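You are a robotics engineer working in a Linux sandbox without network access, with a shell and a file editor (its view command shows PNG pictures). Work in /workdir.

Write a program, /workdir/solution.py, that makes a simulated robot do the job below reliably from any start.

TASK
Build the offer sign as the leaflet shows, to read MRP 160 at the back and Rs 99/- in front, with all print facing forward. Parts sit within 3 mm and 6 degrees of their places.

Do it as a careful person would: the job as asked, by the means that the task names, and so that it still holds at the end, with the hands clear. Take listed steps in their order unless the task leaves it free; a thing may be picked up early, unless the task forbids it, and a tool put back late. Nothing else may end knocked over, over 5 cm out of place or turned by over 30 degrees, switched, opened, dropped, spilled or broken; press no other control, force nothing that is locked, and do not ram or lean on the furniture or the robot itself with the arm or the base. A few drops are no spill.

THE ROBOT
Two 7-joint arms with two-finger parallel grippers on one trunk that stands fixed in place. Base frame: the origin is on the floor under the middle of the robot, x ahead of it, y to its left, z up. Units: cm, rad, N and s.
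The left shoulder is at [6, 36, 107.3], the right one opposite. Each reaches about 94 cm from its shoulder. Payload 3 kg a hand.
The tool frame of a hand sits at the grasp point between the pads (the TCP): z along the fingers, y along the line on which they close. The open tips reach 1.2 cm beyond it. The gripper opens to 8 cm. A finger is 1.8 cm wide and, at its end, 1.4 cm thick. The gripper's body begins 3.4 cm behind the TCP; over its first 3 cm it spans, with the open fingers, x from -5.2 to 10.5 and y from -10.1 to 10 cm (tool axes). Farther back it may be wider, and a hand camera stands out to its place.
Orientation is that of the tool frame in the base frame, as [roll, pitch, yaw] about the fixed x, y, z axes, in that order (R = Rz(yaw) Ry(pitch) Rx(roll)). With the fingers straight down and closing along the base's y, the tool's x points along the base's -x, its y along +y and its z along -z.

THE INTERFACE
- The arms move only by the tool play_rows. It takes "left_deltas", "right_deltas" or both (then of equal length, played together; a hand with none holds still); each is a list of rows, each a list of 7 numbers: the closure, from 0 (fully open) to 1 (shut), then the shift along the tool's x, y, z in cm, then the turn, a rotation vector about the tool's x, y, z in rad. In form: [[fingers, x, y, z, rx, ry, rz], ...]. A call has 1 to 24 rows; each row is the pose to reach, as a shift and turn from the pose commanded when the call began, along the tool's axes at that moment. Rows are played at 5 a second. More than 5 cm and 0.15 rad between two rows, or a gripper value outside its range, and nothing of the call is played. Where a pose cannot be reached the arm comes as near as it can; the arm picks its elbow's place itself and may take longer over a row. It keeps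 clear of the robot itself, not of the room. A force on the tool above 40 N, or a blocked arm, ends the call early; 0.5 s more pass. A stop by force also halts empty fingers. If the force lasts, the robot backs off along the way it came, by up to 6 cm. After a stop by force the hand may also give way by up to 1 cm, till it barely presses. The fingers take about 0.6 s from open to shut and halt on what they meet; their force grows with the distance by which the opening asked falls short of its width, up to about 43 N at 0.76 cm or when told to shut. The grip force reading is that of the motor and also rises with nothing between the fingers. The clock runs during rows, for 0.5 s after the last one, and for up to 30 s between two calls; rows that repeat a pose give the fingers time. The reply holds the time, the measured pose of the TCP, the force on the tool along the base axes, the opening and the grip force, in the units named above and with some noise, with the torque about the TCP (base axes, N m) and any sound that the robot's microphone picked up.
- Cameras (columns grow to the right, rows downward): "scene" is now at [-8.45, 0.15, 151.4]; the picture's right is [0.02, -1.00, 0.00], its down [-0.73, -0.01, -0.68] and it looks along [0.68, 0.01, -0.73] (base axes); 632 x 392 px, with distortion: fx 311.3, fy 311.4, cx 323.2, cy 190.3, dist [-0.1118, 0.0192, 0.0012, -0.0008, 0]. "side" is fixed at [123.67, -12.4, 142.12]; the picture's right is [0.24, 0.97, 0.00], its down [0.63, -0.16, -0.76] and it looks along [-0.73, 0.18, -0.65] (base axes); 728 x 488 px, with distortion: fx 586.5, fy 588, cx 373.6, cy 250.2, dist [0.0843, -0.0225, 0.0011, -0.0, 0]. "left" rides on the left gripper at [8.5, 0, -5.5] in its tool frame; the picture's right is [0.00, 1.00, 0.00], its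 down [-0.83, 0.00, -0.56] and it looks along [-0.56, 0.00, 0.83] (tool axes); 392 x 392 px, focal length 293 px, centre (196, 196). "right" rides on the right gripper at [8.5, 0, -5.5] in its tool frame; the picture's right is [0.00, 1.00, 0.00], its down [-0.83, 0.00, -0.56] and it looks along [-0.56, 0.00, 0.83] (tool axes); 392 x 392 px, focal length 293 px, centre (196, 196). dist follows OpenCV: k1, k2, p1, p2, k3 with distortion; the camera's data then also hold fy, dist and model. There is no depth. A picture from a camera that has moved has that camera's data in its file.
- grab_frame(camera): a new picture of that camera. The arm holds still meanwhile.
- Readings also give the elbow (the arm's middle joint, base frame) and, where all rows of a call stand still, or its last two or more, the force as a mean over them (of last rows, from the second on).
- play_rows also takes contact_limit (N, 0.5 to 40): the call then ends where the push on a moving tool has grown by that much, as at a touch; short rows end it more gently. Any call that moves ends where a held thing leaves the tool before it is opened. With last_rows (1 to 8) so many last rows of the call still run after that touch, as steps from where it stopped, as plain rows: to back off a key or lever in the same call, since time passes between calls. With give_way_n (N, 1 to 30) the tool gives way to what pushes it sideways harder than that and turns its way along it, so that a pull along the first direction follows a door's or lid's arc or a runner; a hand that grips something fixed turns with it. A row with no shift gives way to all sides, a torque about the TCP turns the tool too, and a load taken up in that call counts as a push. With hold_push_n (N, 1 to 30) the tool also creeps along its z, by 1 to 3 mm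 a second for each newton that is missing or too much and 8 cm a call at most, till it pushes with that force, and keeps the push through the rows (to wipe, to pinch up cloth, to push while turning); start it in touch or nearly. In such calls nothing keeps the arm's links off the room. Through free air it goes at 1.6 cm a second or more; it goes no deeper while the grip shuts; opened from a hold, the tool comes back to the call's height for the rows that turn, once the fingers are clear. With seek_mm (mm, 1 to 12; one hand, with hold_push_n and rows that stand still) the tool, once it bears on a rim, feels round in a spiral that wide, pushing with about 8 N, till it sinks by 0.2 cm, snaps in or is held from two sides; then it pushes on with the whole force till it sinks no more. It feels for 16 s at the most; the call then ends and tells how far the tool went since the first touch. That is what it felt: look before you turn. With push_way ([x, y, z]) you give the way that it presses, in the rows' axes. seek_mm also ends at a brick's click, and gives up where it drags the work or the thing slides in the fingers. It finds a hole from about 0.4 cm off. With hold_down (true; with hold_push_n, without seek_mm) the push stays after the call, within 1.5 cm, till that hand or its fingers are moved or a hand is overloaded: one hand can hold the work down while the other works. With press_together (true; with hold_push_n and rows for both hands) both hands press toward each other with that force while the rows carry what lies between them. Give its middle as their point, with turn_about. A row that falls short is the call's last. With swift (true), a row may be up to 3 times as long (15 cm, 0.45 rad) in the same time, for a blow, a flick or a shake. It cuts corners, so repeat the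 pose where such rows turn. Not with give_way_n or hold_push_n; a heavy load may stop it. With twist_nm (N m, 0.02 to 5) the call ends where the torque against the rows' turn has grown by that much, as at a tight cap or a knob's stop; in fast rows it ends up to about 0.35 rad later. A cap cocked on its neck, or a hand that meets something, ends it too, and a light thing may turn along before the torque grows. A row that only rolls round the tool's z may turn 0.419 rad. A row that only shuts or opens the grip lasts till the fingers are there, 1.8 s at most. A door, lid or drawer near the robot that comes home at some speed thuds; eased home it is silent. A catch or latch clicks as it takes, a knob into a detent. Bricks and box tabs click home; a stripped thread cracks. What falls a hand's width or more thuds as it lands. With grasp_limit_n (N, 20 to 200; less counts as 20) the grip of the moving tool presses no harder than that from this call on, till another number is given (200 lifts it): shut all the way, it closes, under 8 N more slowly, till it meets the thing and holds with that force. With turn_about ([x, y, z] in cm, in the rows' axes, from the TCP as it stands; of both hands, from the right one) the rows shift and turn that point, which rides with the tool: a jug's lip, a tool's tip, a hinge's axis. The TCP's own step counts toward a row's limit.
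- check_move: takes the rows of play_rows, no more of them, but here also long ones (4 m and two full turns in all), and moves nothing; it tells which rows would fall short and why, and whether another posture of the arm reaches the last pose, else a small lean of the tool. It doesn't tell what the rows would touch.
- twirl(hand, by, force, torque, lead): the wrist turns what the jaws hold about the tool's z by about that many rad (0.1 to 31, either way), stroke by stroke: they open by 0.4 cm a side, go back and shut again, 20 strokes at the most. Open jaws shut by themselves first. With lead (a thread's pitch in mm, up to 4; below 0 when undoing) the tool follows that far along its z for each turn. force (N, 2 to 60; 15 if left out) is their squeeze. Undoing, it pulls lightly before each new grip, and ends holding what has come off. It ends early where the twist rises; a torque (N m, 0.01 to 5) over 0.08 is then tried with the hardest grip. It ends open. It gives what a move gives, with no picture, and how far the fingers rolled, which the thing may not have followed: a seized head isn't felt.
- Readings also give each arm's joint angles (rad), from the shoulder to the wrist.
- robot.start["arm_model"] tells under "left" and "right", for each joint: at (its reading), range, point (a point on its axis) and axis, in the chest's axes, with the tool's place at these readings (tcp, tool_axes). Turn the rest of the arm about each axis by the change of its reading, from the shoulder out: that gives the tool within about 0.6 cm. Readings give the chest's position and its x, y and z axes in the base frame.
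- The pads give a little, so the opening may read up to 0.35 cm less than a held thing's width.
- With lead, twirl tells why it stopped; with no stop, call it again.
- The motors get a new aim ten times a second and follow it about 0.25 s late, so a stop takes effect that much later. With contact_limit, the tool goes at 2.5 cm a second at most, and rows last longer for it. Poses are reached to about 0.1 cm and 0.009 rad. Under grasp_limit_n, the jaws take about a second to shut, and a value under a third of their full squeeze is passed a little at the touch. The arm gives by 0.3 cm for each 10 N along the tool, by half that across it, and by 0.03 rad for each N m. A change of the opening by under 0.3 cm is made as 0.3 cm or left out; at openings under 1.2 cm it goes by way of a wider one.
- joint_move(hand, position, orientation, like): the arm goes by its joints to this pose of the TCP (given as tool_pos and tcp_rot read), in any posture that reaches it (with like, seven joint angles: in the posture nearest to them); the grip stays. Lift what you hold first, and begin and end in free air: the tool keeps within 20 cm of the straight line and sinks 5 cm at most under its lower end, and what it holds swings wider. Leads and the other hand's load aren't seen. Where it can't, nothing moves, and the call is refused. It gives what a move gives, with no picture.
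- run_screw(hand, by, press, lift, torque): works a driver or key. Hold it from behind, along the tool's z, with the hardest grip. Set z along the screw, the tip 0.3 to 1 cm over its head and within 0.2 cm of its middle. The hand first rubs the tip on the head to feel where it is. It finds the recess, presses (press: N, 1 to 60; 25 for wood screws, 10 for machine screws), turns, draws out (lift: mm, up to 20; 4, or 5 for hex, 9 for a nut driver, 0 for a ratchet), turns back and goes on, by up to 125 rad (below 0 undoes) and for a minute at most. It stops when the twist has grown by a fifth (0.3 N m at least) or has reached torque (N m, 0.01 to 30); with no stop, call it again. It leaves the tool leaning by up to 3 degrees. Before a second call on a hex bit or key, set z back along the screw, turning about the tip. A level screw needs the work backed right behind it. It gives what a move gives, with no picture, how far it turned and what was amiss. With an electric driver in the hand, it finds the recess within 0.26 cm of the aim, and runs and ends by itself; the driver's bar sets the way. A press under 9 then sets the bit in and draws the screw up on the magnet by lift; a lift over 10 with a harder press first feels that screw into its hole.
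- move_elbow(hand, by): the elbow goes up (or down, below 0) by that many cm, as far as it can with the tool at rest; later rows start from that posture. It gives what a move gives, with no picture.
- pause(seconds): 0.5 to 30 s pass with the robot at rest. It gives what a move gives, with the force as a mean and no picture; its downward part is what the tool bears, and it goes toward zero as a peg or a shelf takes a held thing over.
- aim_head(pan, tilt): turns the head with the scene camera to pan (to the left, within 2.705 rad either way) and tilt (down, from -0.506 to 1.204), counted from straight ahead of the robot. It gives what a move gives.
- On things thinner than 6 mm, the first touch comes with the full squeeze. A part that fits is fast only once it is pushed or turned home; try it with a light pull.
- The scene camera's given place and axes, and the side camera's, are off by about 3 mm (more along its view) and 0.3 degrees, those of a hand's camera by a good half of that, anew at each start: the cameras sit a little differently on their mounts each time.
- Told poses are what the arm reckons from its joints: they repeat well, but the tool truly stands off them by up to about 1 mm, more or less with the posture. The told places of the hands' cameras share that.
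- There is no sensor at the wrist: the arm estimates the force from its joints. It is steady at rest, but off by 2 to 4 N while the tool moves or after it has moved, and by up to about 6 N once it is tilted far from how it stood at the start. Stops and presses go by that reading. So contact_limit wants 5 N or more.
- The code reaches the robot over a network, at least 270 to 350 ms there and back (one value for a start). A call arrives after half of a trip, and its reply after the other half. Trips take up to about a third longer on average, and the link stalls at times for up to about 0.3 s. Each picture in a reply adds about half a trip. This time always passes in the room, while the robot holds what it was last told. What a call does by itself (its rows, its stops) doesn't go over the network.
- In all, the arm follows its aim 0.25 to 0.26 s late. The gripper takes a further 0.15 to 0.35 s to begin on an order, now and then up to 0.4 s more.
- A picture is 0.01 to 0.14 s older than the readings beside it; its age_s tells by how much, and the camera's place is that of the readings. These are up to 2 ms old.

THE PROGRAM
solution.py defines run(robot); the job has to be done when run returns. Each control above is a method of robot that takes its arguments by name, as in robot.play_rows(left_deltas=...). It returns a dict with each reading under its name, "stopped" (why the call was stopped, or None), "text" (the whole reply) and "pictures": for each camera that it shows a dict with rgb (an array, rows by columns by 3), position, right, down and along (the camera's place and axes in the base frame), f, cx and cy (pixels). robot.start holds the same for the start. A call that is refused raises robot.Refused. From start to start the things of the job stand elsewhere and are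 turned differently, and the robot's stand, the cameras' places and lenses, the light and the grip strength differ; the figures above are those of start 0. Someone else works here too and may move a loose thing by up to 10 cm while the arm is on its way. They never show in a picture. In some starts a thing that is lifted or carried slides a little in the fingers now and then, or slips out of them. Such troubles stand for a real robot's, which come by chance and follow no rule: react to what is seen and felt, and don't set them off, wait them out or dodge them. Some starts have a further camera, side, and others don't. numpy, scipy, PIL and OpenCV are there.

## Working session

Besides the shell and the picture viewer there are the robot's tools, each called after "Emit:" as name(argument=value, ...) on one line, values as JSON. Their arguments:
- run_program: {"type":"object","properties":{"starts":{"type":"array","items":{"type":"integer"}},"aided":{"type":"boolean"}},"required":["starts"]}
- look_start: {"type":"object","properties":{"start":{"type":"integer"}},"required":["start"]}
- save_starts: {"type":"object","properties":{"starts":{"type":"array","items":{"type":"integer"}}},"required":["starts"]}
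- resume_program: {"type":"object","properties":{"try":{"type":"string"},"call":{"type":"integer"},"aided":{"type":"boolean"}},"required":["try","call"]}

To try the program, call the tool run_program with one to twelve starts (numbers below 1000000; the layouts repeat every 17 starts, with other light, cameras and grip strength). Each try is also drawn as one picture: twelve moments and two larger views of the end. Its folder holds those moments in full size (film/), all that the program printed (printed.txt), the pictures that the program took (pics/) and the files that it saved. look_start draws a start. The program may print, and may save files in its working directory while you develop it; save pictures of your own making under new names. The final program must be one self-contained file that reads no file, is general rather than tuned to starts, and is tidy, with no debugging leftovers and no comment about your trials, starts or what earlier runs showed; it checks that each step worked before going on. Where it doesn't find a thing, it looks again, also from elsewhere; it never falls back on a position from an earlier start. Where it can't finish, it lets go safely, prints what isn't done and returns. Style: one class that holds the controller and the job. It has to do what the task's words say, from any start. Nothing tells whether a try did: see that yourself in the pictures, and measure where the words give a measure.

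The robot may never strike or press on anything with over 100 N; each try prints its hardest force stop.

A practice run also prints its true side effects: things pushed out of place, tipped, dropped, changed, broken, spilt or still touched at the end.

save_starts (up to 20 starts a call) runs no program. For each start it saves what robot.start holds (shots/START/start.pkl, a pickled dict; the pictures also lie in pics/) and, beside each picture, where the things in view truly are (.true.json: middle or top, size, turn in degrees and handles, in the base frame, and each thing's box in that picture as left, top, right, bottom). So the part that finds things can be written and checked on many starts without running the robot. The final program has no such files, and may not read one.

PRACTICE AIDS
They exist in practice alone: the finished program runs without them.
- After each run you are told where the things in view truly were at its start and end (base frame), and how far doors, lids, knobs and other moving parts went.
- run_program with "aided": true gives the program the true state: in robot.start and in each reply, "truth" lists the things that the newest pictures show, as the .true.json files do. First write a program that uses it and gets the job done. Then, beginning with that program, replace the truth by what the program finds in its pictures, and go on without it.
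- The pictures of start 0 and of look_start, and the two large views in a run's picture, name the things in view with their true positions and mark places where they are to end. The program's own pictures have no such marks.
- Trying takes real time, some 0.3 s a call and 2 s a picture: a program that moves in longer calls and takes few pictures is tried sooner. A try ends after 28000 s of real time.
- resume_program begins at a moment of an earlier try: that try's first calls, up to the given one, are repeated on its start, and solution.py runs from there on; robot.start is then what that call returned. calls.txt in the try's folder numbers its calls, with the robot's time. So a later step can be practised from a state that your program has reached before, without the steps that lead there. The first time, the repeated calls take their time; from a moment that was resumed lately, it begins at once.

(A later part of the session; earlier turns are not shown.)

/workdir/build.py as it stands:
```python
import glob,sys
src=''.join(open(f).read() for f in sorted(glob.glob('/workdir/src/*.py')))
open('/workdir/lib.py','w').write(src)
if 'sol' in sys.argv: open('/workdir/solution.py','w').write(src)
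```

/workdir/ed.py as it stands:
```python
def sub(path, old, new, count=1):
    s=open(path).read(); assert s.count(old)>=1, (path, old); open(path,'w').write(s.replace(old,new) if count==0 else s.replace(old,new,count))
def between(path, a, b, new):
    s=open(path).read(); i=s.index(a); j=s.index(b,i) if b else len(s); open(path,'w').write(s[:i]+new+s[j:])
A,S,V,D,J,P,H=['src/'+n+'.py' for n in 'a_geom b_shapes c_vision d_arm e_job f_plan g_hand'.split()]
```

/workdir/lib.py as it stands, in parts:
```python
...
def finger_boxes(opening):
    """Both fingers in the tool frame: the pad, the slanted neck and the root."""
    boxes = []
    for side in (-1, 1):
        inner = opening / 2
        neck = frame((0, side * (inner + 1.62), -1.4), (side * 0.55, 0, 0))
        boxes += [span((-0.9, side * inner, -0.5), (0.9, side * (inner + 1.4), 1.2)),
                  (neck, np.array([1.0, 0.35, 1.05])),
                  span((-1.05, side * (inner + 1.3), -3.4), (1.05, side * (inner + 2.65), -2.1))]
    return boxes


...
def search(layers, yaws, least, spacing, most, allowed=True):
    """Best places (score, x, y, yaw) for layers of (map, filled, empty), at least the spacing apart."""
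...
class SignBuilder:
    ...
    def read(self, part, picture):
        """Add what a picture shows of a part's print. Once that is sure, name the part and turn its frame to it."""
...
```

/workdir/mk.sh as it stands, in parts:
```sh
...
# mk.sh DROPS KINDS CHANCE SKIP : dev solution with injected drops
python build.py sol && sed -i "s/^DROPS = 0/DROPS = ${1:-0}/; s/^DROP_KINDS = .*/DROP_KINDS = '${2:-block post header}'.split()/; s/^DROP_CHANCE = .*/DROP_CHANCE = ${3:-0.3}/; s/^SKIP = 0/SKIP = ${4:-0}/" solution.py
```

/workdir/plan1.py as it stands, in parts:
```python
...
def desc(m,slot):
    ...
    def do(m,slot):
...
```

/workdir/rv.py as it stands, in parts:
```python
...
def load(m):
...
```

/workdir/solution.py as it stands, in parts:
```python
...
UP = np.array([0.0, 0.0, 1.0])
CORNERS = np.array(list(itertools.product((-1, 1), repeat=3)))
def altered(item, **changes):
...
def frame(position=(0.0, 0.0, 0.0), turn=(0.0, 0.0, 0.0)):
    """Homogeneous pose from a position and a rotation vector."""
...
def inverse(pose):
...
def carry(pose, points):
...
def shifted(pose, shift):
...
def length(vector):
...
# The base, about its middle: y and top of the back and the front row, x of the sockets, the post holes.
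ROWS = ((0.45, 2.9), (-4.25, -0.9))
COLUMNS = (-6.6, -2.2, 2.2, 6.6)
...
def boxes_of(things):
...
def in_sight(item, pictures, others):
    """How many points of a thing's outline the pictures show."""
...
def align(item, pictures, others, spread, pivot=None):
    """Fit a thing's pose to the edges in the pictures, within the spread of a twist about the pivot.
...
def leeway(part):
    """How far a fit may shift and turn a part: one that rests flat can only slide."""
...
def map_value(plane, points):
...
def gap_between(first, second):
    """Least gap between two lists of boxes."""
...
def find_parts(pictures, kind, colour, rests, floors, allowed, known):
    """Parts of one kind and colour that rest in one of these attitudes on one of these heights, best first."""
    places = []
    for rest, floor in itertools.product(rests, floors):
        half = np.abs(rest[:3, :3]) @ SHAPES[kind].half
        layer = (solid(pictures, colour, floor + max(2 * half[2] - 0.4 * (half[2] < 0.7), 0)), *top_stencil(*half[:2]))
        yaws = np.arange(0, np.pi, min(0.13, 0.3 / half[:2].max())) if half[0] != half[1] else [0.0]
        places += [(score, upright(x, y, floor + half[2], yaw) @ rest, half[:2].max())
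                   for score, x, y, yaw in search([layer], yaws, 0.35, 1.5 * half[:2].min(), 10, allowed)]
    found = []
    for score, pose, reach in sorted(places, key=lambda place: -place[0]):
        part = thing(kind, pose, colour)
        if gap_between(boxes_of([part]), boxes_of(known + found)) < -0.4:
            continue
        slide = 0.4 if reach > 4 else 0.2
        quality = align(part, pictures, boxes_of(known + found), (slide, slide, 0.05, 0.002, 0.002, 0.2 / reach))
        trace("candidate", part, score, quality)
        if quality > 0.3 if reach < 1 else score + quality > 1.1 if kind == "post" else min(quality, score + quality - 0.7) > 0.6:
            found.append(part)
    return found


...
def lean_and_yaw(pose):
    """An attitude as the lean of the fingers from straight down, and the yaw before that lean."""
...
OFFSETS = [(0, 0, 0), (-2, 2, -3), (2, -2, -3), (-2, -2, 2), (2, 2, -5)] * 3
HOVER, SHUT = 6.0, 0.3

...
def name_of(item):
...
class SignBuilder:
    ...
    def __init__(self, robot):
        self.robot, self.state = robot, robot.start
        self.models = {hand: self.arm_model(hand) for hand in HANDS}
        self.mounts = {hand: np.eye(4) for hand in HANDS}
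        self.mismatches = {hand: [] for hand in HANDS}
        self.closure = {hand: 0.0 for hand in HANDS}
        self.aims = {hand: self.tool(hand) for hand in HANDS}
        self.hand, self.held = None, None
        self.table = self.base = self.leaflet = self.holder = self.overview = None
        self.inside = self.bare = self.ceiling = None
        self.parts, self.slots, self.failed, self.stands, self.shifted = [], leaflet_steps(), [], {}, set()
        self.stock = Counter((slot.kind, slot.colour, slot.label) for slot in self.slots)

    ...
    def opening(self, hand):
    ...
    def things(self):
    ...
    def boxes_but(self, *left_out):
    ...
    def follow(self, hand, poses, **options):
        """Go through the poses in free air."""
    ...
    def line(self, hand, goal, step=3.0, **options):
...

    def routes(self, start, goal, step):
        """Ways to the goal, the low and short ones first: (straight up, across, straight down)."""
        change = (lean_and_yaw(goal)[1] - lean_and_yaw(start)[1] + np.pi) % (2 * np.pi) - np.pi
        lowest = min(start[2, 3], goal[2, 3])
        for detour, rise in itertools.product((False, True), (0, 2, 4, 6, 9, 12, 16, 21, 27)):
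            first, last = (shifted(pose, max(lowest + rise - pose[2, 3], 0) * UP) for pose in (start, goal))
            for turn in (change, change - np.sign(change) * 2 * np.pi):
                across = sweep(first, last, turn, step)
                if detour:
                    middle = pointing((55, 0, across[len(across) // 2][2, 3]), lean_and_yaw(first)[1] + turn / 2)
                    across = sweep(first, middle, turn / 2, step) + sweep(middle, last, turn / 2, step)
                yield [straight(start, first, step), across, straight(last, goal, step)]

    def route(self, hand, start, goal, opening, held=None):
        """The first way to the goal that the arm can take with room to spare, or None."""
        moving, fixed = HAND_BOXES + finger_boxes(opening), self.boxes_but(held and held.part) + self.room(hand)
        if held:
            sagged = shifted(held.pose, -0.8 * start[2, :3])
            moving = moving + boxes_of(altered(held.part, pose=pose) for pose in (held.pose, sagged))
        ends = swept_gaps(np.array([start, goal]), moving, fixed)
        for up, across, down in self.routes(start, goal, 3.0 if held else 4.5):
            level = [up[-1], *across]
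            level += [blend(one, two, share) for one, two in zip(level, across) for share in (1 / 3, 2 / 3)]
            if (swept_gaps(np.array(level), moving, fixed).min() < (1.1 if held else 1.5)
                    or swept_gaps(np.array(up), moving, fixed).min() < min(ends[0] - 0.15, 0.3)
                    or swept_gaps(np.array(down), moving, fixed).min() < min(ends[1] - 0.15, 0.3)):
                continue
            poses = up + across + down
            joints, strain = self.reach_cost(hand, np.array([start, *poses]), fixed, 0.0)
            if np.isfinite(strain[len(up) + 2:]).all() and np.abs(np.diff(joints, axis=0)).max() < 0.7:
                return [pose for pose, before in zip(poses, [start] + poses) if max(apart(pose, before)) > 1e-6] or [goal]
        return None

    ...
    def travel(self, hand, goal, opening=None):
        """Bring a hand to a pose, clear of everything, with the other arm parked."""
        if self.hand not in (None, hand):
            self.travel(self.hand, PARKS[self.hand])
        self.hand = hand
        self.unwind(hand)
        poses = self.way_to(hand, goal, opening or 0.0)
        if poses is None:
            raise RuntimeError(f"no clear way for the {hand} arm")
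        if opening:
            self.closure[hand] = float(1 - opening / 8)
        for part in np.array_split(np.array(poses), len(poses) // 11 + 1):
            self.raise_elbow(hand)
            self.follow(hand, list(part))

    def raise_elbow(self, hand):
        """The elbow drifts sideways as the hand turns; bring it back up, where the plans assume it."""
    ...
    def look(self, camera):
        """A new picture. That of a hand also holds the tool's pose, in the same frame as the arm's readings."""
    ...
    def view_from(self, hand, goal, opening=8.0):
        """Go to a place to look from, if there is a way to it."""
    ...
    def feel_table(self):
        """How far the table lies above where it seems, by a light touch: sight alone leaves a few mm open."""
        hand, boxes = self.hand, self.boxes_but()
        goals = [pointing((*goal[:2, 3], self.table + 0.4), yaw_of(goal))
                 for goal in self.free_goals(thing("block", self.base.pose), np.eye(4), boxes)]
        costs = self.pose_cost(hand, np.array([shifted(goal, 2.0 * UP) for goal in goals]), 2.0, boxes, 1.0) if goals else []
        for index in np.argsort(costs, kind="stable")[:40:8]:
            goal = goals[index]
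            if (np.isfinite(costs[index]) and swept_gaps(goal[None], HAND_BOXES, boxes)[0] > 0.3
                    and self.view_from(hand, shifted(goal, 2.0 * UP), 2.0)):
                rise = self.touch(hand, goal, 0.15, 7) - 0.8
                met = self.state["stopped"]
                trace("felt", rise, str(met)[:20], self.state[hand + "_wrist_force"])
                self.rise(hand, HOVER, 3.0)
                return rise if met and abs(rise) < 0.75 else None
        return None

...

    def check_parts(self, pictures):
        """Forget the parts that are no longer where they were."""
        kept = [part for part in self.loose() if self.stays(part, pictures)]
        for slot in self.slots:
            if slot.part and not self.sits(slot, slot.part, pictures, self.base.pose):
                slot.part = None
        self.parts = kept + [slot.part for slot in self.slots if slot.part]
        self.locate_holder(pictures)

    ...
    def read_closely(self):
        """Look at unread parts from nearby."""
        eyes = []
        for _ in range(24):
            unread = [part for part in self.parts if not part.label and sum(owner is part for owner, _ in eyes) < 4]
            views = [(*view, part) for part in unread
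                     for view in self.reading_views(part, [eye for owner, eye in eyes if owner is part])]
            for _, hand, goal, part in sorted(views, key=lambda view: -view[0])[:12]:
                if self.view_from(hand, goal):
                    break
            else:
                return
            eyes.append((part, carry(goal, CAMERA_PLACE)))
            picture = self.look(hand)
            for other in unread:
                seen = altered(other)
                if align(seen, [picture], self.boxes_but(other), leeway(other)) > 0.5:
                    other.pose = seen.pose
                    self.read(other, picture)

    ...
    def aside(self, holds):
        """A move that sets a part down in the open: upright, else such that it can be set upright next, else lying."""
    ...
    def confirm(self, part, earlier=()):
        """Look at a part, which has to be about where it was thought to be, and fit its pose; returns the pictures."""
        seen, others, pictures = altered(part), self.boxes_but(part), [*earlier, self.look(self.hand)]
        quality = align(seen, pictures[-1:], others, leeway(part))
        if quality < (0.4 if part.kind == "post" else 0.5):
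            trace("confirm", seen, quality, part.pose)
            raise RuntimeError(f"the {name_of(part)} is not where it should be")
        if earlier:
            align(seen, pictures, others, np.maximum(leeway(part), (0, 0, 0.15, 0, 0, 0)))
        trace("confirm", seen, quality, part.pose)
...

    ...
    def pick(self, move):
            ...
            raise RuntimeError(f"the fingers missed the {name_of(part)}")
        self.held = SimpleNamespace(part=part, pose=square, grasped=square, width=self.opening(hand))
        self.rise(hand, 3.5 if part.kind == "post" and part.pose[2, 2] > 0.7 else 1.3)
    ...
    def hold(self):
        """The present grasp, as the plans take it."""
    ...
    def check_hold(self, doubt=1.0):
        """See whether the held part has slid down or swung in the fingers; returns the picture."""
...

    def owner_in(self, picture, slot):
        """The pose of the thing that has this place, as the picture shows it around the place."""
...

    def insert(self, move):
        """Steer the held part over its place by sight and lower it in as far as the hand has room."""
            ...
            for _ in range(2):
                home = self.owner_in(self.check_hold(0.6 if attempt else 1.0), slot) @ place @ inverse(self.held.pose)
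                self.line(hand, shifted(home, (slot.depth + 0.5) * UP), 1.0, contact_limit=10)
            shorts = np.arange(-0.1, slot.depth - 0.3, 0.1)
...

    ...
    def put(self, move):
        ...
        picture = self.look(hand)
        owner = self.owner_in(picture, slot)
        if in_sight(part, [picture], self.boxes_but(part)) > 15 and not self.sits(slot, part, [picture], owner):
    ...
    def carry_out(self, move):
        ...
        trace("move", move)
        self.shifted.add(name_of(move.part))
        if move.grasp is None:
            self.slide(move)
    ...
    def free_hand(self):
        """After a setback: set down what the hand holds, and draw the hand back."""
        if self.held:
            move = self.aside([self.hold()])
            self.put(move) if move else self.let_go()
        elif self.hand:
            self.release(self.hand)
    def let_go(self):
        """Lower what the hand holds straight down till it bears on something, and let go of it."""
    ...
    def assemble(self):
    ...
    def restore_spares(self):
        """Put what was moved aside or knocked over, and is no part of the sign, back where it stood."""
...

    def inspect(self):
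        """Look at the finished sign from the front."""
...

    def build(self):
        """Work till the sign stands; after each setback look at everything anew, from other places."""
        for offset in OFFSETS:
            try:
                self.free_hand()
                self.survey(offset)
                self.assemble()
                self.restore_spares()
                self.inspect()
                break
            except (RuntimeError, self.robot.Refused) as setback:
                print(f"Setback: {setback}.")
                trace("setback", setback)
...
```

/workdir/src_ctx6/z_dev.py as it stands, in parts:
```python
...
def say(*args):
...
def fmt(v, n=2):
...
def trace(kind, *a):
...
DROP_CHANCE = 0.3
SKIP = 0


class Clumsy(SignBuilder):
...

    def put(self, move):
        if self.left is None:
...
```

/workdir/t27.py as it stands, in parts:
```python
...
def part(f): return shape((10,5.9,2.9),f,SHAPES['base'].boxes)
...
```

```bash
cd /workdir && cat > e1.py <<'E'
from ed import *
sub(S,"(-4.25, -0.9))","(-4.15, -0.9))")
sub(V,"""        if quality > 0.3 if reach < 1 else score + quality > 1.1 if kind == "post" else min(quality, score + quality - 0.7) > 0.6:
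            found.append(part)""","""        least = 0.3 if reach < 1 else 1.1 - score if kind == "post" else max(0.6, 1.3 - score - 0.15 * (reach > 4))
        if quality > least:
            found.append(part)""")
sub(J,"HOVER, SHUT = 6.0, 0.3","""# The hand's height over its work, the opening of fingers that push, and a height above all loose things.
HOVER, SHUT, CLEAR = 6.0, 0.3, 11.0""")
between(J,"    def routes(self","            for turn in (change",'''    def routes(self, start, goal, step, floor):
        """Ways to the goal as (straight up, across, straight down), the low and short ones above the floor first."""
        change = (lean_and_yaw(goal)[1] - lean_and_yaw(start)[1] + np.pi) % (2 * np.pi) - np.pi
        heights = min(start[2, 3], goal[2, 3]) + np.array([0, 2, 4, 6, 9, 12, 16, 21, 27])
        for detour, height in itertools.product((False, True), sorted(heights, key=lambda height: height < floor)):
            first, last = (shifted(pose, max(height - pose[2, 3], 0) * UP) for pose in (start, goal))
''')
sub(J,"""        for up, across, down in self.routes(start, goal, 3.0 if held else 4.5):""","""        step, floor = (3.0, 0.0) if held else (4.5, (self.table or 0.0) + CLEAR)
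        for up, across, down in self.routes(start, goal, step, floor):""")
sub(J,'''        for part in np.array_split(np.array(poses), len(poses) // 11 + 1):
            self.raise_elbow(hand)
            self.follow(hand, list(part))
''','''        descent = [pose for pose, before in zip(poses[1:], poses) if length((pose - before)[:2, 3]) < 1e-6
                   and pose[2, 3] < min(before[2, 3], (self.table or 0.0) + CLEAR)]
        poses = poses[:len(poses) - len(descent)]
        for stretch in np.array_split(np.array(poses), len(poses) // 11 + 1):
            self.raise_elbow(hand)
            self.follow(hand, list(stretch))
        if descent:
            self.follow(hand, descent, contact_limit=10)
''')
sub(J,'''        """Bring a hand to a pose, clear of everything, with the other arm parked."""''','''        """Bring a hand to a pose, clear of everything and with the other arm parked; it comes down with care."""''')
sub(J,'''                    and self.view_from(hand, shifted(goal, 2.0 * UP), 2.0)):
''','''                    and self.view_from(hand, shifted(goal, CLEAR * UP), 2.0)):
                self.pose_in(self.look(hand), self.base)
                self.line(hand, shifted(goal, 2.0 * UP), contact_limit=8)
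''')
sub(J,'''            picture = self.look(hand)
            for other in unread:''','''            picture = self.look(hand)
            self.pose_in(picture, self.base)
            for other in unread:''')
sub(J,'''    def check_parts(self, pictures):''','''    def pose_in(self, picture, item, place=(0.0, 0.0, 0.0)):
        """The pose of the base or the holder, as the picture shows it around a place on it; it must not have moved."""
        seen, boxes = altered(item), self.boxes_but(item, self.held and self.held.part)
        if self.held:
            boxes += boxes_of([altered(self.held.part, pose=picture.tool @ self.held.pose)])
        shown, pivot = in_sight(seen, [picture], boxes), frame(carry(seen.pose, np.multiply(place, (1, 1, 0))))
        if shown < 20:
            return seen.pose
        quality = align(seen, [picture], boxes, (0.12, 0.12, 0.04, 0.001, 0.001, 0.008), pivot)
        trace("base", seen, quality, item.pose)
        if quality < (0.52 if shown > 45 else 0.4):
            raise RuntimeError(f"the {item.kind} is not where it should be")
        return seen.pose

    def check_parts(self, pictures):''')
between(H,"    def owner_in(","    def insert(","")
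sub(H,"""                home = self.owner_in(self.check_hold(0.6 if attempt else 1.0), slot) @ place @ inverse(self.held.pose)
""","""                picture = self.check_hold(0.6 if attempt else 1.0)
                home = self.pose_in(picture, slot.owner, slot.pose[:3, 3]) @ place @ inverse(self.held.pose)
""")
sub(H,"owner = self.owner_in(picture, slot)","owner = self.pose_in(picture, slot.owner, slot.pose[:3, 3])")
sub(H,'''        quality = align(seen, pictures[-1:], others, leeway(part))
''','''        if not earlier:
            self.pose_in(pictures[-1], self.base)
        quality = align(seen, pictures[-1:], others, leeway(part))
''')
sub(H,"grasped=square, width=self.opening(hand))","grasped=square, width=self.opening(hand), stuck=False)")
sub(H,'''            move = self.aside([self.hold()])
            self.put(move) if move else self.let_go()
''','''            move = None if self.held.stuck else self.aside([self.hold()])
            self.held.stuck = True
            if move:
                self.put(move)
            else:
                self.let_go()
''')
between(H,"    def inspect(self)","            except (RuntimeError",'''    def build(self):
        """Work till a look from all sides finds nothing left to do. After a setback look anew, from other places."""
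        for offset in OFFSETS:
            try:
                self.free_hand()
                self.survey(offset)
                moves = self.moves
                self.assemble()
                self.restore_spares()
                if self.moves == moves:
                    break
''')
sub(H,"        self.shifted.add(name_of(move.part))\n","        self.moves += 1\n        self.shifted.add(name_of(move.part))\n")
sub(J,"        self.hand, self.held = None, None\n","        self.hand, self.held, self.moves = None, None, 0\n")
sub('src/z_dev.py',"SKIP = 0\n","SKIP = 0\nMOVED = ''\n")
sub('src/z_dev.py',"    def put(self, move):",'''    fooled = False

    def survey(self, offset):
        super().survey(offset)
        if MOVED and not self.fooled:
            self.fooled, random = True, np.random.default_rng(int(1000 * abs(self.robot.start['right_tool_pos'][0] + self.robot.start['left_tool_pos'][1])))
            kind = random.choice(MOVED.split())
            items = [item for item in self.things() if item.kind == kind or kind == 'holder' and item.kind == 'post']
            items = [items[random.integers(len(items))]] if kind == 'block' else items
            for _ in range(300):
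                angle, centre = random.uniform(0, 7), frame(items[0].pose[:3, 3])
                change = frame(random.uniform(3, 10) * np.array([np.cos(angle), np.sin(angle), 0])) @ centre @ frame(turn=random.normal() * 0.1 * UP) @ inverse(centre)
                boxes = [(change @ pose, half) for pose, half in boxes_of(items)]
                if gap_between(boxes, self.boxes_but(*items)) > 1 and min(map_value(self.inside, carry(pose, CORNERS * half)).min() for pose, half in boxes) > 1:
                    for item in items:
                        item.pose = change @ item.pose
                    say('DROP moved', kind, items[0].label, fmt((change @ centre - centre)[:3, 3], 1))
                    break

    def put(self, move):''')
E
python e1.py && sed -i 's#s/^SKIP = 0/SKIP = ${4:-0}/#s/^SKIP = 0/SKIP = ${4:-0}/; s/^MOVED = .*/MOVED = \x27${5:-}\x27/#' mk.sh && cat mk.sh && ./mk.sh 0 "block" 0.3 0 "base base header holder" && grep -n "^MOVED" solution.py && python -c "import solution" && OMP_NUM_THREADS=1 timeout 550 python plan1.py 0 15 | tail -40 | cut -c1-150
```

```text
#!/bin/bash
# mk.sh DROPS KINDS CHANCE SKIP : dev solution with injected drops
python build.py sol && sed -i "s/^DROPS = 0/DROPS = ${1:-0}/; s/^DROP_KINDS = .*/DROP_KINDS = '${2:-block post header}'.split()/; s/^DROP_CHANCE = .*/DROP_CHANCE = ${3:-0.3}/; s/^SKIP = 0/SKIP = ${4:-0}/; s/^MOVED = .*/MOVED = '${5:-}'/" solution.py
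2071:MOVED = 'base base header holder'Traceback (most recent call last):
  File "/workdir/plan1.py", line 46, in <module>
    B=setup(i); t0=time.time(); print(i,simulate(B),'t%.0f'%(time.time()-t0),flush=True)
                                        ~~~~~~~~^^^
  File "/workdir/plan1.py", line 40, in simulate
    try: m=B.next_move(slot); do(m,m.slot)
                              ~~^^^^^^^^^^
  File "/workdir/plan1.py", line 24, in do
    s+=' '+desc(m,slot); h=m.hand; B.state=dict(B.state); B.state[h+'_opening']=m.width+1; B.closure[h]=1-(m.width+1)/8
                                                                                ^^^^^^^
AttributeError: 'types.SimpleNamespace' object has no attribute 'width'
```

```bash
cd /workdir && cat plan1.py
```

```text
from data import *
import time,sys
LAB={'one':'1','six':'6','zero':'0','eight':'8','nine':'9','five':'5','stroke':'/-','red':'MRP','green':'Rs','header':'BLEACH','sign post':'post'}
def setup(i):
    st=pickle.load(open(f'shots/{i}/start.pkl','rb')); B=SignBuilder(SimpleNamespace(start=st)); B.table=74.0; B.hand='right'
    B.inside,B.bare=table_maps(views(i)[:9],74.0)
    for t in Ws[i]:
        n=t['name']
        if n=='sign base': B.base=thing('base',tpose(t))
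        elif 'leaflet' in n: B.leaflet=thing('leaflet',tpose(t))
        elif 'holder' in n: B.holder=thing('holder',tpose(t))
        elif [k for k in LAB if k in n]:
            kind='block' if 'block' in n else n.split()[1]; p=thing(kind,tpose(t),{'post':'grey','header':'green'}.get(kind,n.split()[0])); p.label=[v for k,v in LAB.items() if k in n][0]; B.parts.append(p)
    B.move_base(B.base.pose); B.ceiling=fall_map(B.inside,B.bare,[t for t in B.things() if t is not B.leaflet])
    return B
def desc(m,slot):
    T=m.part.pose@m.approach
    if m.grasp is None: return 'SLIDE%.0f/c%.1f'%(apart(m.goal,m.part.pose)[0],m.cost)
    return '%s%s:%s%d/w%.1f/c%.1f'%('' if slot else '*',m.part.label or m.part.kind,m.hand[0],round(np.degrees(np.arccos(min(1,-T[2,2])))),m.room,m.cost)
def simulate(B):
    s=''
    def do(m,slot):
        nonlocal s
        s+=' '+desc(m,slot); h=m.hand; B.state=dict(B.state); B.state[h+'_opening']=m.width+1; B.closure[h]=1-(m.width+1)/8
        a=shifted(m.part.pose@m.approach,HOVER*UP); b=shifted(m.goal@m.grasp,((slot.depth if slot else 0)+2.5)*UP)
        if B.route(h,B.last if h==B.hand else PARKS[h],a,m.room+.5) is None: s+='[NOWAY1]'
        B.held=SimpleNamespace(part=m.part,pose=inverse(m.grasp),width=m.width)
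        if B.route(h,m.part.pose@m.grasp,b,m.width,B.held) is None: s+='[NOWAY2]'
        B.held=None; m.part.pose=m.goal; B.hand=h; B.aims[h]=B.last=shifted(m.goal@m.grasp,HOVER*UP)
        if B.route(h,B.last,PARKS[h],m.width+1) is None: s+='[NOPARK]'
        if slot: slot.part=m.part
    B.aims['right']=B.last=PARKS['right']
    for _ in range(6):
        m=B.early_move()
        if not m: break
        s+=' EARLY'; do(m,None)
    for slot in B.slots:
        for _ in range(4):
            if slot.part: break
            try: m=B.next_move(slot); do(m,m.slot)
            except RuntimeError as e:
                s+=' FAIL(%s)'%slot.label; p=[p for p in B.loose() if p.label==slot.label][0]; p.pose=B.base.pose@slot.pose; slot.part=p
    return s
if __name__=='__main__':
    for i in map(int,sys.argv[1:]):
        B=setup(i); t0=time.time(); print(i,simulate(B),'t%.0f'%(time.time()-t0),flush=True)
```

```bash
cd /workdir && python - <<'E'
from ed import *
sub('plan1.py',"        s+=' '+desc(m,slot); h=m.hand;","        if m.grasp is None: s+=' '+desc(m,slot)+m.part.label; m.part.pose=m.goal; return\n        s+=' '+desc(m,slot); h=m.hand;")
E
(OMP_NUM_THREADS=1 timeout 550 python plan1.py 0 1 2 3 4 5 6 7 8 > p1.txt &  OMP_NUM_THREADS=1 timeout 550 python plan1.py 9 10 11 12 13 14 15 16 > p2.txt; wait); cat p1.txt p2.txt | sed -E 's#/w[0-9.]+##g'
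```

```text
0  MRP:r20/c5.0 1:r0/c0.7 6:r0/c1.6 0:r0/c0.7 Rs:r0/c1.3 SLIDE2/c0.79 SLIDE2/c0.79 SLIDE1/c0.79 SLIDE1/c0.79 9:r0/c1.7 SLIDE2/c0.7/- SLIDE2/c0.6/- SLIDE2/c0.6/- SLIDE2/c0.5/- post:l0/c0.9 post:l10/c1.3 BLEACH:l20/c4.5 t227
1  MRP:r0/c0.7 1:r0/c0.7 6:r0/c0.7 0:r0/c0.7 Rs:l0/c2.3 SLIDE1/c0.49 SLIDE1/c0.49 SLIDE1/c0.49 SLIDE1/c0.49 9:l0/c2.1 SLIDE1/c0.4/- SLIDE1/c0.4/- SLIDE1/c0.4/- SLIDE1/c0.4/- post:l0/c0.5 post:l0/c0.5 BLEACH:r0/c1.8 t223
9  MRP:r0/c1.1 1:l0/c1.8 6:l20/c4.8 0:l0/c1.9 Rs:r20/c5.0 SLIDE1/c0.49 SLIDE1/c0.49 SLIDE1/c0.49 SLIDE1/c0.49 9:l0/c1.8 SLIDE1/c0.6/- SLIDE1/c0.6/- SLIDE2/c0.6/- SLIDE1/c0.5/- post:l0/c0.6 post:l0/c0.5 BLEACH:r0/c1.4 t265
10  MRP:l20/c5.7 1:l0/c0.9 6:r0/c1.1 0:r0/c1.0 Rs:l0/c3.0 SLIDE1/c0.49 SLIDE1/c0.49 SLIDE1/c0.49 SLIDE2/c0.49 *9:r0/c4.2 9:l0/c1.5 SLIDE1/c0.4/- SLIDE1/c0.4/- SLIDE1/c0.4/- SLIDE1/c0.4/- post:l0/c0.5 post:l0/c0.5 BLEACH:r0/c2.8 t225
```

```bash
cd /workdir && cat > t28.py <<'E'
from rv import *
import re
for pat in sys.argv[1:]:
  for d in sorted(glob.glob('runs/%s*'%pat)):
    if not os.path.exists(d+'/meta.pkl'): continue
    M=pickle.load(open(d+'/meta.pkl','rb')); R=[t for t in M[-1]['things'] if t[0]=='base'][0][3][:3,:3]; L=open(d+'/log.txt').read().split('\n'); s=''
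    for i,x in enumerate(L):
        w=x.split()
        if len(w)<2: continue
        if w[1]=='MOVE': lab=w[2]; wd=re.search(r' w([\d.]+)',x); wd=wd and round(float(wd.group(1)))
        if w[1]=='inserted' and lab in('Rs','9','/-') and wd==2 and ' g0 ' in L[i+1]+' ' or w[1]=='inserted' and lab in('Rs','9','/-') and wd==2 and 'stopped' in L[i+1]:
            j=i-1
            while 'play' not in L[j]: j-=1
            F=[R.T@np.array(re.search(r'F\[([-\d. ]+)\]',L[k]).group(1).split(),float) for k in (j,i+1,i+2)]
            s+=' | %.0f>%.0f>%.0f o%s'%(F[0][1],F[1][1],F[2][1],re.search(r' o([\d.]+)',L[i+1]).group(1))
    print(d[-7:],s)
E
python t28.py 023 024 025
```

```text
start53  | 0>0>0 o2.25 | 2>0>-0 o2.23 | 0>0>0 o2.25
start54  | -2>-1>0 o2.23 | 1>0>0 o2.23 | 1>0>0 o2.23
start55  | -0>-0>-0 o2.24 | 1>0>-0 o2.24 | 1>-1>0 o2.24
start56  | 1>1>1 o2.20 | -1>-0>1 o2.20 | 1>1>-1 o2.20
start57  | 3>0>0 o2.23 | -0>-0>-0 o2.23 | 1>0>0 o2.24
start58  | -0>-0>-0 o2.23 | 0>0>0 o2.42 | 2>1>0 o2.23
start59  | 1>1>-2 o2.20 | 1>2>0 o2.22 | 0>0>0 o2.20
start60  | -1>-1>0 o2.24 | 2>0>0 o2.24 | 0>0>-1 o2.21
start61  | 3>1>2 o2.20 | 3>1>0 o2.20 | 3>2>1 o2.20
start62  | -1>-1>-2 o2.22 | -1>-1>0 o2.22 | -0>1>-1 o2.24 | 2>2>2 o2.24
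start63  | -12>0>0 o2.20 | 5>3>0 o2.22 | 1>1>0 o2.20
start64  | -2>-2>-2 o2.24 | -2>-2>-1 o2.24 | -1>-2>-2 o2.24
start65  | 1>1>1 o2.29 | 1>1>1 o2.18 | 2>1>1 o2.18
start66  | 2>-1>-2 o2.26 | -2>-2>-2 o2.22 | -1>-1>-2 o2.26
start67  | 2>-0>-2 o2.23 | 1>0>0 o2.23 | 1>-1>1 o2.23
start68  | -1>-2>-0 o2.20 | 1>-1>0 o2.20 | 2>2>1 o2.20
start69  | 0>0>0 o2.22 | 2>0>-0 o2.22 | 1>1>2 o2.22
```

```bash
cd /workdir && python - <<'E'
from ed import *
sub(S,"side * (inner + 2.65), -2.1))]","side * (inner + 2.55), -2.1))]")
E
./mk.sh 0 "block" 0.3 0 "base base header holder"; (OMP_NUM_THREADS=1 timeout 550 python plan1.py 0 1 2 3 4 5 6 7 8 > p1.txt &  OMP_NUM_THREADS=1 timeout 550 python plan1.py 9 10 11 12 13 14 15 16 > p2.txt; wait); cat p1.txt p2.txt | sed -E 's#/w[0-9.]+##g'
```

```text
0  MRP:r20/c5.0 1:r0/c0.7 6:r0/c1.6 0:r0/c0.7 Rs:r0/c1.3 9:r0/c4.2 *9:r30/c13.2 9:r0/c3.8 */-:l0/c8.8 /-:l0/c3.8 post:l0/c0.5 post:l10/c1.3 BLEACH:l20/c4.5 t24
1  MRP:r0/c0.7 1:r0/c0.7 6:r0/c0.7 0:r0/c0.7 Rs:l0/c2.3 9:l0/c5.1 9:r0/c5.2 /-:l0/c4.6 post:l0/c0.5 post:l0/c0.5 BLEACH:r0/c1.8 t9
2  MRP:l10/c4.2 1:l0/c1.2 6:l0/c0.8 *0:r0/c4.2 0:r0/c0.7 Rs:l10/c4.0 9:l0/c3.8 9:l0/c4.2 /-:l10/c8.5 post:l0/c0.5 post:l0/c0.9 BLEACH:l10/c7.2 t17
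3  MRP:r0/c0.7 1:r0/c1.0 6:l0/c2.5 *0:r10/c5.1 0:r0/c0.7 Rs:l0/c2.2 9:l0/c3.8 9:r0/c4.2 /-:r0/c3.8 post:l0/c0.9 post:l0/c0.5 BLEACH:r0/c2.0 t15
4  MRP:r0/c1.0 1:r0/c1.5 6:r20/c4.3 0:r0/c0.7 Rs:l0/c2.2 9:l0/c3.8 *9:r0/c7.4 9:r0/c3.9 */-:l22/c12.8 /-:r0/c4.2 post:l0/c0.9 post:l0/c0.5 BLEACH:r0/c1.4 t26
5  MRP:l0/c1.1 1:r0/c1.1 6:r0/c0.7 0:l0/c1.5 Rs:l10/c2.7 9:l0/c3.8 *9:l0/c7.2 9:l0/c3.8 */-:l10/c8.9 /-:l0/c3.8 post:l0/c0.5 post:l0/c0.5 BLEACH:r30/c10.6 t27
6  MRP:r0/c0.7 1:l0/c1.1 6:l0/c0.7 0:l0/c1.9 Rs:l0/c1.6 9:r0/c4.2 *9:l0/c7.8 9:l0/c3.8 /-:r0/c4.8 post:l0/c0.9 post:l0/c0.5 BLEACH:l10/c3.2 t19
7  MRP:l0/c1.1 1:r10/c2.5 6:l10/c8.0 0:r0/c1.3 Rs:l0/c1.5 9:r0/c4.2 *9:r0/c6.9 9:r0/c3.8 /-:r0/c3.8 post:l0/c0.9 post:l0/c0.5 BLEACH:r0/c4.4 t21
8  MRP:r0/c0.8 1:l0/c1.4 *6:l10/c8.2 6:l0/c1.1 0:r0/c1.2 Rs:l0/c2.1 9:l0/c3.8 9:l0/c3.8 /-:l0/c3.8 post:l0/c0.5 post:l0/c0.5 *BLEACH:r20/c11.6 BLEACH:r0/c1.0 t16
9  MRP:r0/c1.1 1:l0/c1.8 6:l20/c4.8 0:l0/c1.9 Rs:r20/c5.0 9:l0/c4.4 *9:r0/c7.7 9:r0/c3.8 /-:l0/c4.4 post:l0/c0.6 post:l0/c0.5 BLEACH:r0/c1.4 t21
10  MRP:l20/c5.7 1:l0/c0.9 6:r0/c1.1 0:r0/c1.0 Rs:l0/c3.0 9:r0/c4.2 9:r0/c3.8 /-:r0/c3.8 post:l0/c0.9 post:l0/c0.5 BLEACH:r0/c2.8 t8
11  EARLY *6:l20/c9.2 MRP:r0/c1.1 1:r0/c1.1 6:r0/c0.7 0:r0/c1.8 Rs:l0/c4.4 9:l0/c3.8 *9:r0/c7.6 9:r0/c3.8 */-:r0/c7.0 /-:r0/c3.8 post:l0/c0.9 post:l0/c1.1 BLEACH:l10/c2.0 t32
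12  MRP:r0/c0.8 1:r0/c0.7 6:r0/c0.7 0:l0/c1.2 Rs:l0/c3.0 9:l0/c4.0 9:r0/c4.2 /-:r0/c3.8 post:r0/c0.6 post:l0/c0.9 BLEACH:r0/c2.3 t9
13  MRP:l0/c1.7 1:l10/c2.5 *6:l0/c4.5 6:l0/c0.7 0:l0/c1.5 Rs:l0/c1.4 9:l0/c3.8 9:l0/c4.1 /-:l0/c3.8 post:l0/c0.6 post:l0/c0.5 BLEACH:r0/c1.4 t16
14  MRP:r10/c2.6 1:l0/c1.1 6:l0/c1.1 0:l20/c4.0 Rs:l0/c1.1 9:r0/c4.2 9:r0/c4.5 */-:l20/c10.4 /-:l0/c3.8 post:l0/c0.5 post:l0/c0.7 BLEACH:l0/c1.4 t13
15  MRP:r0/c1.8 1:r0/c0.7 6:r0/c0.7 0:r0/c0.7 Rs:l10/c2.6 9:r0/c4.4 *9:l10/c11.1 9:r0/c4.2 */-:l10/c10.1 /-:r0/c4.2 post:l0/c0.9 post:l0/c0.5 BLEACH:l0/c1.2 t20
16  MRP:r0/c0.7 1:r0/c0.7 *6:l0/c6.3 6:l0/c0.7 0:l0/c1.3 Rs:l20/c4.5 9:r0/c4.2 *9:r0/c6.9 9:r0/c3.8 /-:r0/c3.8 post:l0/c0.9 post:l10/c1.4 BLEACH:r0/c1.4 t23
```

Emit:
run_program(starts=[102,104,106,108,110,112], aided=true)

```text
start 102: the program ran to its end; ended at 1831 s after 958 calls; force stops 0; side effects: none; picture: runs/029_start102/film.png
truly, at the start (base frame, cm): sign base middle [62.2, 2.1, 76.9], turned -57.0 degrees; red word block middle [83.9, -4.4, 76.3], turned -61.0 degrees; white one block middle [68.1, -12.4, 76.3], turned -22.0 degrees; white six block middle [76.9, 0.7, 76.3], turned 115.0 degrees; white zero block middle [48.1, 11.6, 76.3], turned 179.0 degrees; green word block middle [42.8, 10.4, 76.3], turned -35.0 degrees; yellow nine block middle [83.1, 3.2, 76.3], turned 120.0 degrees; yellow nine block middle [43.1, 2.1, 76.3], turned 148.0 degrees; yellow stroke block middle [69.2, 21.8, 76.3], turned 5.0 degrees; sign post middle [78.9, 15.8, 79.3], turned -110.0 degrees; sign post middle [83.4, 14.2, 79.3], turned -110.0 degrees; sign header middle [52.4, 21.6, 77.1], turned -5.0 degrees; sign leaflet middle [62.7, 36.5, 87.3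], turned 2.0 degrees; post holder middle [81.1, 15.0, 75.5], turned 70.0 degrees; yellow five block middle [77.5, 8.5, 76.3], turned -2.0 degrees; white eight block middle [48.2, 1.5, 76.3], turned -4.0 degrees
truly, at the end (base frame, cm): sign base middle [62.2, 2.1, 76.9], turned -57.0 degrees; red word block middle [59.1, 7.8, 80.9], turned -57.0 degrees; white one block middle [61.5, 4.1, 80.9], turned -57.0 degrees; white six block middle [63.8, 0.4, 80.9], turned -57.0 degrees; white zero block middle [66.2, -3.2, 80.9], turned -57.0 degrees; green word block middle [55.3, 5.4, 77.1], turned -57.0 degrees; yellow nine block middle [60.0, -2.0, 77.1], turned -57.0 degrees; yellow nine block middle [57.6, 1.7, 77.1], turned -57.0 degrees; yellow stroke block middle [62.3, -5.7, 77.1], turned -57.0 degrees; sign post middle [62.1, 10.3, 81.5], turned 151.0 degrees; sign post middle [69.6, -1.5, 81.6], turned 122.0 degrees; sign header middle [65.9, 4.4, 87.6], turned -57.0 degrees; sign leaflet middle [62.7, 36.5, 87.3], turned 2.0 degrees
Setback: the base is not where it should be.
Setback: the post is not to be seen.
Setback: the post is not to be seen.
Setback: the post is not to be seen.
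Setback: the post is not to be seen.
Setback: the post is not to be seen.
Setback: the post is not to be seen.
Setback: the post is not to be seen.
Setback: the post is not to be seen.
Setback: the post is not to be seen.
Setback: the post is not to be seen.
Setback: the post is not to be seen.
Setback: the post is not to be seen.
Setback: the post is not to be seen.
Not in place: post, post, header.

start 104: the program ran to its end; ended at 1908 s after 990 calls; force stops 0; side effects: none; picture: runs/029_start104/film.png
truly, at the start (base frame, cm): sign base middle [63.6, 7.9, 76.9], turned 1.0 degrees; red word block middle [84.2, 9.5, 76.3], turned 166.0 degrees; white one block middle [62.5, -0.8, 76.3], turned 178.0 degrees; white six block middle [73.4, -4.8, 76.3], turned 122.0 degrees; white zero block middle [48.6, 8.2, 76.3], turned -89.0 degrees; green word block middle [44.6, 16.7, 76.3], turned -177.0 degrees; yellow nine block middle [65.3, -9.1, 76.3], turned 151.0 degrees; yellow nine block middle [48.1, -2.7, 76.3], turned 144.0 degrees; yellow stroke block middle [87.1, 20.6, 76.3], turned 56.0 degrees; sign post middle [76.8, 18.0, 79.3], turned -89.0 degrees; sign post middle [81.6, 18.1, 79.3], turned -89.0 degrees; sign header middle [60.3, 18.2, 77.1], turned -2.0 degrees; white eight block middle [48.2, 1.5, 76.3], turned -4.0 degrees; sign leaflet middle [66.1, 35.6, 87.3], turned 5.0 degrees; post holder middle [79.2, 18.1, 75.5], turned 91.0 degrees; yellow five block middle [77.5, 8.5, 76.3], turned -2.0 degrees
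truly, at the end (base frame, cm): sign base middle [63.6, 7.9, 76.9], turned 1.0 degrees; red word block middle [56.9, 8.2, 80.9], turned 1.0 degrees; white one block middle [61.3, 8.3, 80.9], turned 1.0 degrees; white six block middle [65.8, 8.4, 80.9], turned 1.0 degrees; white zero block middle [70.2, 8.5, 80.9], turned 1.0 degrees; green word block middle [57.1, 3.6, 77.1], turned 1.0 degrees; yellow nine block middle [61.5, 3.7, 77.1], turned 2.0 degrees; yellow nine block middle [65.9, 3.8, 77.1], turned 1.0 degrees; yellow stroke block middle [70.3, 3.9, 77.1], turned 1.0 degrees; sign post middle [56.5, 12.0, 81.5], turned -117.0 degrees; sign post middle [70.5, 12.4, 81.5], turned -72.0 degrees; sign header middle [63.5, 12.2, 87.6], turned 2.0 degrees; sign leaflet middle [66.1, 35.6, 87.3], turned 5.0 degrees
Setback: the header is not where it should be.
Setback: the post is not to be seen.
Setback: the post is not to be seen.
Setback: the post is not to be seen.
Setback: the post is not to be seen.
Setback: the post is not to be seen.
Setback: the post is not to be seen.
Setback: the post is not to be seen.
Setback: the post is not to be seen.
Setback: the post is not to be seen.
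Setback: the post is not to be seen.
Setback: the post is not to be seen.
Setback: the post is not to be seen.
Setback: the post is not to be seen.
Not in place: post, post, header.

start 106: the program ran to its end; ended at 3498 s after 1865 calls; force stops 0; side effects: sign block9 tipped; sign block9 was pushed out of place; picture: runs/029_start106/film.png
truly, at the start (base frame, cm): sign base middle [63.6, 2.4, 76.9], turned -2.0 degrees; red word block middle [48.0, 1.3, 76.3], turned 107.0 degrees; white one block middle [41.4, -3.0, 76.3], turned 143.0 degrees; white six block middle [83.6, -4.0, 76.3], turned 47.0 degrees; white zero block middle [61.3, -11.1, 76.3], turned 101.0 degrees; green word block middle [55.4, -13.3, 76.3], turned 145.0 degrees; yellow nine block middle [67.8, -11.3, 76.3], turned 42.0 degrees; yellow nine block middle [44.1, 19.0, 76.3], turned 162.0 degrees; yellow stroke block middle [87.6, 16.9, 76.3], turned -129.0 degrees; sign post middle [69.6, 18.1, 79.3], turned -95.0 degrees; sign post middle [74.4, 17.7, 79.3], turned -95.0 degrees; sign header middle [52.0, 13.3, 77.1], turned 6.0 degrees; sign leaflet middle [68.8, 32.7, 87.3], turned -3.0 degrees; post holder middle [72.0, 17.9, 75.5], turned 85.0 degrees; white eight block middle [48.2, -3.5, 76.3], turned -4.0 degrees; yellow five block middle [77.5, 3.5, 76.3], turned -2.0 degrees
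truly, at the end (base frame, cm): sign base middle [63.6, 2.4, 76.9], turned -2.0 degrees; red word block middle [57.0, 3.0, 80.9], turned -2.0 degrees; white one block middle [61.4, 2.9, 80.9], turned -2.0 degrees; white six block middle [65.8, 2.8, 80.9], turned -2.0 degrees; white zero block middle [70.2, 2.6, 80.9], turned -2.0 degrees; green word block middle [56.9, -1.5, 77.1], turned -2.0 degrees; yellow nine block middle [61.3, -1.7, 77.1], turned -2.0 degrees; yellow nine block middle [65.6, -1.8, 77.1], turned -2.0 degrees; yellow stroke block middle [70.0, -2.0, 77.1], turned -2.0 degrees; sign post middle [56.8, 6.9, 81.5], turned -150.0 degrees; sign post middle [70.8, 6.4, 81.5], turned 29.0 degrees; sign header middle [63.8, 6.6, 87.6], turned -2.0 degrees; sign leaflet middle [68.8, 32.7, 87.3], turned -3.0 degrees
Setback: the base is not where it should be.
Setback: the part slipped out of the fingers.
Setback: the red block MRP does not get to its place.
Setback: the red block MRP does not get to its place.
Setback: the part slipped out of the fingers.
Setback: the red block MRP does not get to its place.
Setback: the red block MRP does not get to its place.
Setback: the part slipped out of the fingers.
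Setback: the part slipped out of the fingers.
Setback: the part slipped out of the fingers.
Setback: the post is not to be seen.
Setback: the post is not to be seen.
Setback: the post is not to be seen.
Setback: the post is not to be seen.
Setback: the post is not to be seen.
Not in place: post, post, header.

start 108: the program ran to its end; ended at 1689 s after 899 calls; force stops 0; side effects: none; picture: runs/029_start108/film.png
truly, at the start (base frame, cm): sign base middle [57.8, 7.1, 76.9], turned 0.0 degrees; red word block middle [77.3, -8.4, 76.3], turned -159.0 degrees; white one block middle [49.5, -7.0, 76.3], turned -53.0 degrees; white six block middle [63.0, -6.8, 76.3], turned 2.0 degrees; white zero block middle [44.3, 17.3, 76.3], turned 112.0 degrees; green word block middle [71.6, -6.3, 76.3], turned -127.0 degrees; yellow nine block middle [71.6, 2.0, 76.3], turned 131.0 degrees; yellow nine block middle [54.9, 17.3, 76.3], turned 1.0 degrees; yellow stroke block middle [78.8, -3.5, 76.3], turned -151.0 degrees; sign post middle [67.3, 19.6, 79.3], turned -66.0 degrees; sign post middle [71.7, 21.5, 79.3], turned -66.0 degrees; sign header middle [47.8, 23.7, 77.1], turned -8.0 degrees; sign leaflet middle [58.0, 40.4, 87.3], turned 5.0 degrees; post holder middle [69.5, 20.6, 75.5], turned 114.0 degrees; white eight block middle [43.2, 1.5, 76.3], turned -4.0 degrees; yellow five block middle [72.5, 8.5, 76.3], turned -2.0 degrees
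truly, at the end (base frame, cm): sign base middle [57.8, 7.1, 76.9], turned 0.0 degrees; red word block middle [51.2, 7.6, 80.9], turned 0.0 degrees; white one block middle [55.6, 7.6, 80.9], turned 0.0 degrees; white six block middle [60.0, 7.6, 80.9], turned 0.0 degrees; white zero block middle [64.4, 7.5, 80.9], turned 0.0 degrees; green word block middle [51.2, 3.0, 77.1], turned 0.0 degrees; yellow nine block middle [55.6, 3.0, 77.1], turned 0.0 degrees; yellow nine block middle [60.0, 3.0, 77.1], turned 0.0 degrees; yellow stroke block middle [64.4, 3.0, 77.1], turned 0.0 degrees; sign post middle [50.8, 11.4, 81.5], turned 16.0 degrees; sign post middle [64.8, 11.4, 81.5], turned 89.0 degrees; sign header middle [57.8, 11.3, 87.6], turned 0.0 degrees; sign leaflet middle [58.0, 40.4, 87.3], turned 5.0 degrees
Setback: the post is not where it should be.
Setback: the post is not to be seen.
Setback: the post is not to be seen.
Setback: the post is not to be seen.
Setback: the post is not to be seen.
Setback: the post is not to be seen.
Setback: the post is not to be seen.
Setback: the post is not to be seen.
Setback: the post is not to be seen.
Setback: the post is not to be seen.
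Setback: the post is not to be seen.
Setback: the post is not to be seen.
Setback: the post is not to be seen.
Setback: the post is not to be seen.
Not in place: post, post, header.

start 110: the program ran to its end; ended at 1819 s after 972 calls; force stops 0; side effects: none; picture: runs/029_start110/film.png
truly, at the start (base frame, cm): sign base middle [57.6, 2.8, 76.9], turned 0.0 degrees; red word block middle [57.5, -7.4, 76.3], turned -152.0 degrees; white one block middle [39.0, -9.7, 76.3], turned 141.0 degrees; white six block middle [82.4, 7.5, 76.3], turned -119.0 degrees; white zero block middle [41.6, 9.7, 76.3], turned -30.0 degrees; green word block middle [67.3, -14.6, 76.3], turned -125.0 degrees; yellow nine block middle [71.4, -7.9, 76.3], turned 75.0 degrees; yellow nine block middle [49.8, -13.6, 76.3], turned -27.0 degrees; yellow stroke block middle [60.1, -12.3, 76.3], turned 34.0 degrees; sign post middle [71.6, 9.0, 79.3], turned -72.0 degrees; sign post middle [76.2, 10.5, 79.3], turned -72.0 degrees; sign header middle [57.6, 13.4, 77.1], turned 172.0 degrees; sign leaflet middle [56.0, 34.4, 87.3], turned 2.0 degrees; yellow five block middle [72.5, 3.5, 76.3], turned -2.0 degrees; white eight block middle [43.2, -3.5, 76.3], turned -4.0 degrees; soap middle [92.0, -11.0, 75.3], turned 3.0 degrees
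truly, at the end (base frame, cm): sign base middle [57.3, 2.8, 76.9], turned -1.0 degrees; red word block middle [50.8, 3.4, 80.9], turned -1.0 degrees; white one block middle [55.1, 3.3, 80.9], turned -1.0 degrees; white six block middle [59.5, 3.2, 80.9], turned -1.0 degrees; white zero block middle [63.9, 3.1, 80.9], turned -1.0 degrees; green word block middle [50.6, -1.2, 77.1], turned -1.0 degrees; yellow nine block middle [59.4, -1.4, 77.1], turned -1.0 degrees; yellow nine block middle [55.0, -1.3, 77.1], turned -1.0 degrees; yellow stroke block middle [63.8, -1.5, 77.1], turned -1.0 degrees; sign post middle [50.4, 7.2, 81.6], turned 179.0 degrees; sign post middle [64.4, 6.9, 81.6], turned -107.0 degrees; sign header middle [57.4, 7.2, 87.6], turned -1.0 degrees; sign leaflet middle [56.0, 34.4, 87.3], turned 2.0 degrees
Setback: the post is not where it should be.
Setback: the post is not where it should be.
Setback: the post is not to be seen.
Setback: the post is not to be seen.
Setback: the post is not to be seen.
Setback: no way to take hold of the post.
Setback: the post is not to be seen.
Setback: the post is not to be seen.
Setback: the post is not to be seen.
Setback: the fingers missed the post.
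Setback: the fingers missed the post.
Setback: the post is not where it should be.
Setback: the post is not to be seen.
Setback: the post is not to be seen.
Not in place: post, post, header.

start 112: the program ran to its end; ended at 1740 s after 887 calls; force stops 0; side effects: none; picture: runs/029_start112/film.png
truly, at the start (base frame, cm): sign base middle [62.8, 2.1, 76.9], turned 0.0 degrees; red word block middle [87.6, 11.8, 76.3], turned -20.0 degrees; white one block middle [38.6, -11.6, 76.3], turned 124.0 degrees; white six block middle [75.3, -8.4, 76.3], turned 59.0 degrees; white zero block middle [55.9, -11.0, 76.3], turned 167.0 degrees; green word block middle [61.6, -7.1, 76.3], turned -139.0 degrees; yellow nine block middle [68.2, -7.3, 76.3], turned 120.0 degrees; yellow nine block middle [80.1, -10.8, 76.3], turned 149.0 degrees; yellow stroke block middle [77.2, -16.0, 76.3], turned 172.0 degrees; sign post middle [72.1, 18.1, 79.3], turned -114.0 degrees; sign post middle [76.5, 16.1, 79.3], turned -114.0 degrees; sign header middle [53.7, 16.0, 77.1], turned -15.0 degrees; sign leaflet middle [68.3, 32.5, 87.3], turned -2.0 degrees; white eight block middle [48.2, -3.5, 76.3], turned -4.0 degrees; post holder middle [74.3, 17.1, 75.5], turned 66.0 degrees; yellow five block middle [77.5, 3.5, 76.3], turned -2.0 degrees
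truly, at the end (base frame, cm): sign base middle [62.8, 2.1, 76.9], turned 0.0 degrees; red word block middle [56.2, 2.6, 80.9], turned 0.0 degrees; white one block middle [60.6, 2.6, 80.9], turned 0.0 degrees; white six block middle [65.0, 2.6, 80.9], turned 0.0 degrees; white zero block middle [69.4, 2.6, 80.9], turned 0.0 degrees; green word block middle [56.2, -2.0, 77.1], turned 0.0 degrees; yellow nine block middle [60.6, -2.0, 77.1], turned 0.0 degrees; yellow nine block middle [65.0, -2.0, 77.1], turned 0.0 degrees; yellow stroke block middle [69.4, -2.0, 77.1], turned 0.0 degrees; sign post middle [55.8, 6.4, 81.5], turned 2.0 degrees; sign post middle [69.8, 6.4, 81.5], turned 28.0 degrees; sign header middle [62.7, 6.5, 87.6], turned 0.0 degrees; sign leaflet middle [68.3, 32.5, 87.3], turned -2.0 degrees
Setback: the header is not where it should be.
Setback: the post is not to be seen.
Setback: the post is not to be seen.
Setback: the post is not to be seen.
Setback: the post is not to be seen.
Setback: the post is not to be seen.
Setback: the post is not to be seen.
Setback: the post is not to be seen.
Setback: the post is not to be seen.
Setback: the post is not to be seen.
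Setback: no way to take hold of the post.
Setback: the post is not to be seen.
Setback: the post is not to be seen.
Setback: the post is not to be seen.
Not in place: post, post, header.
```

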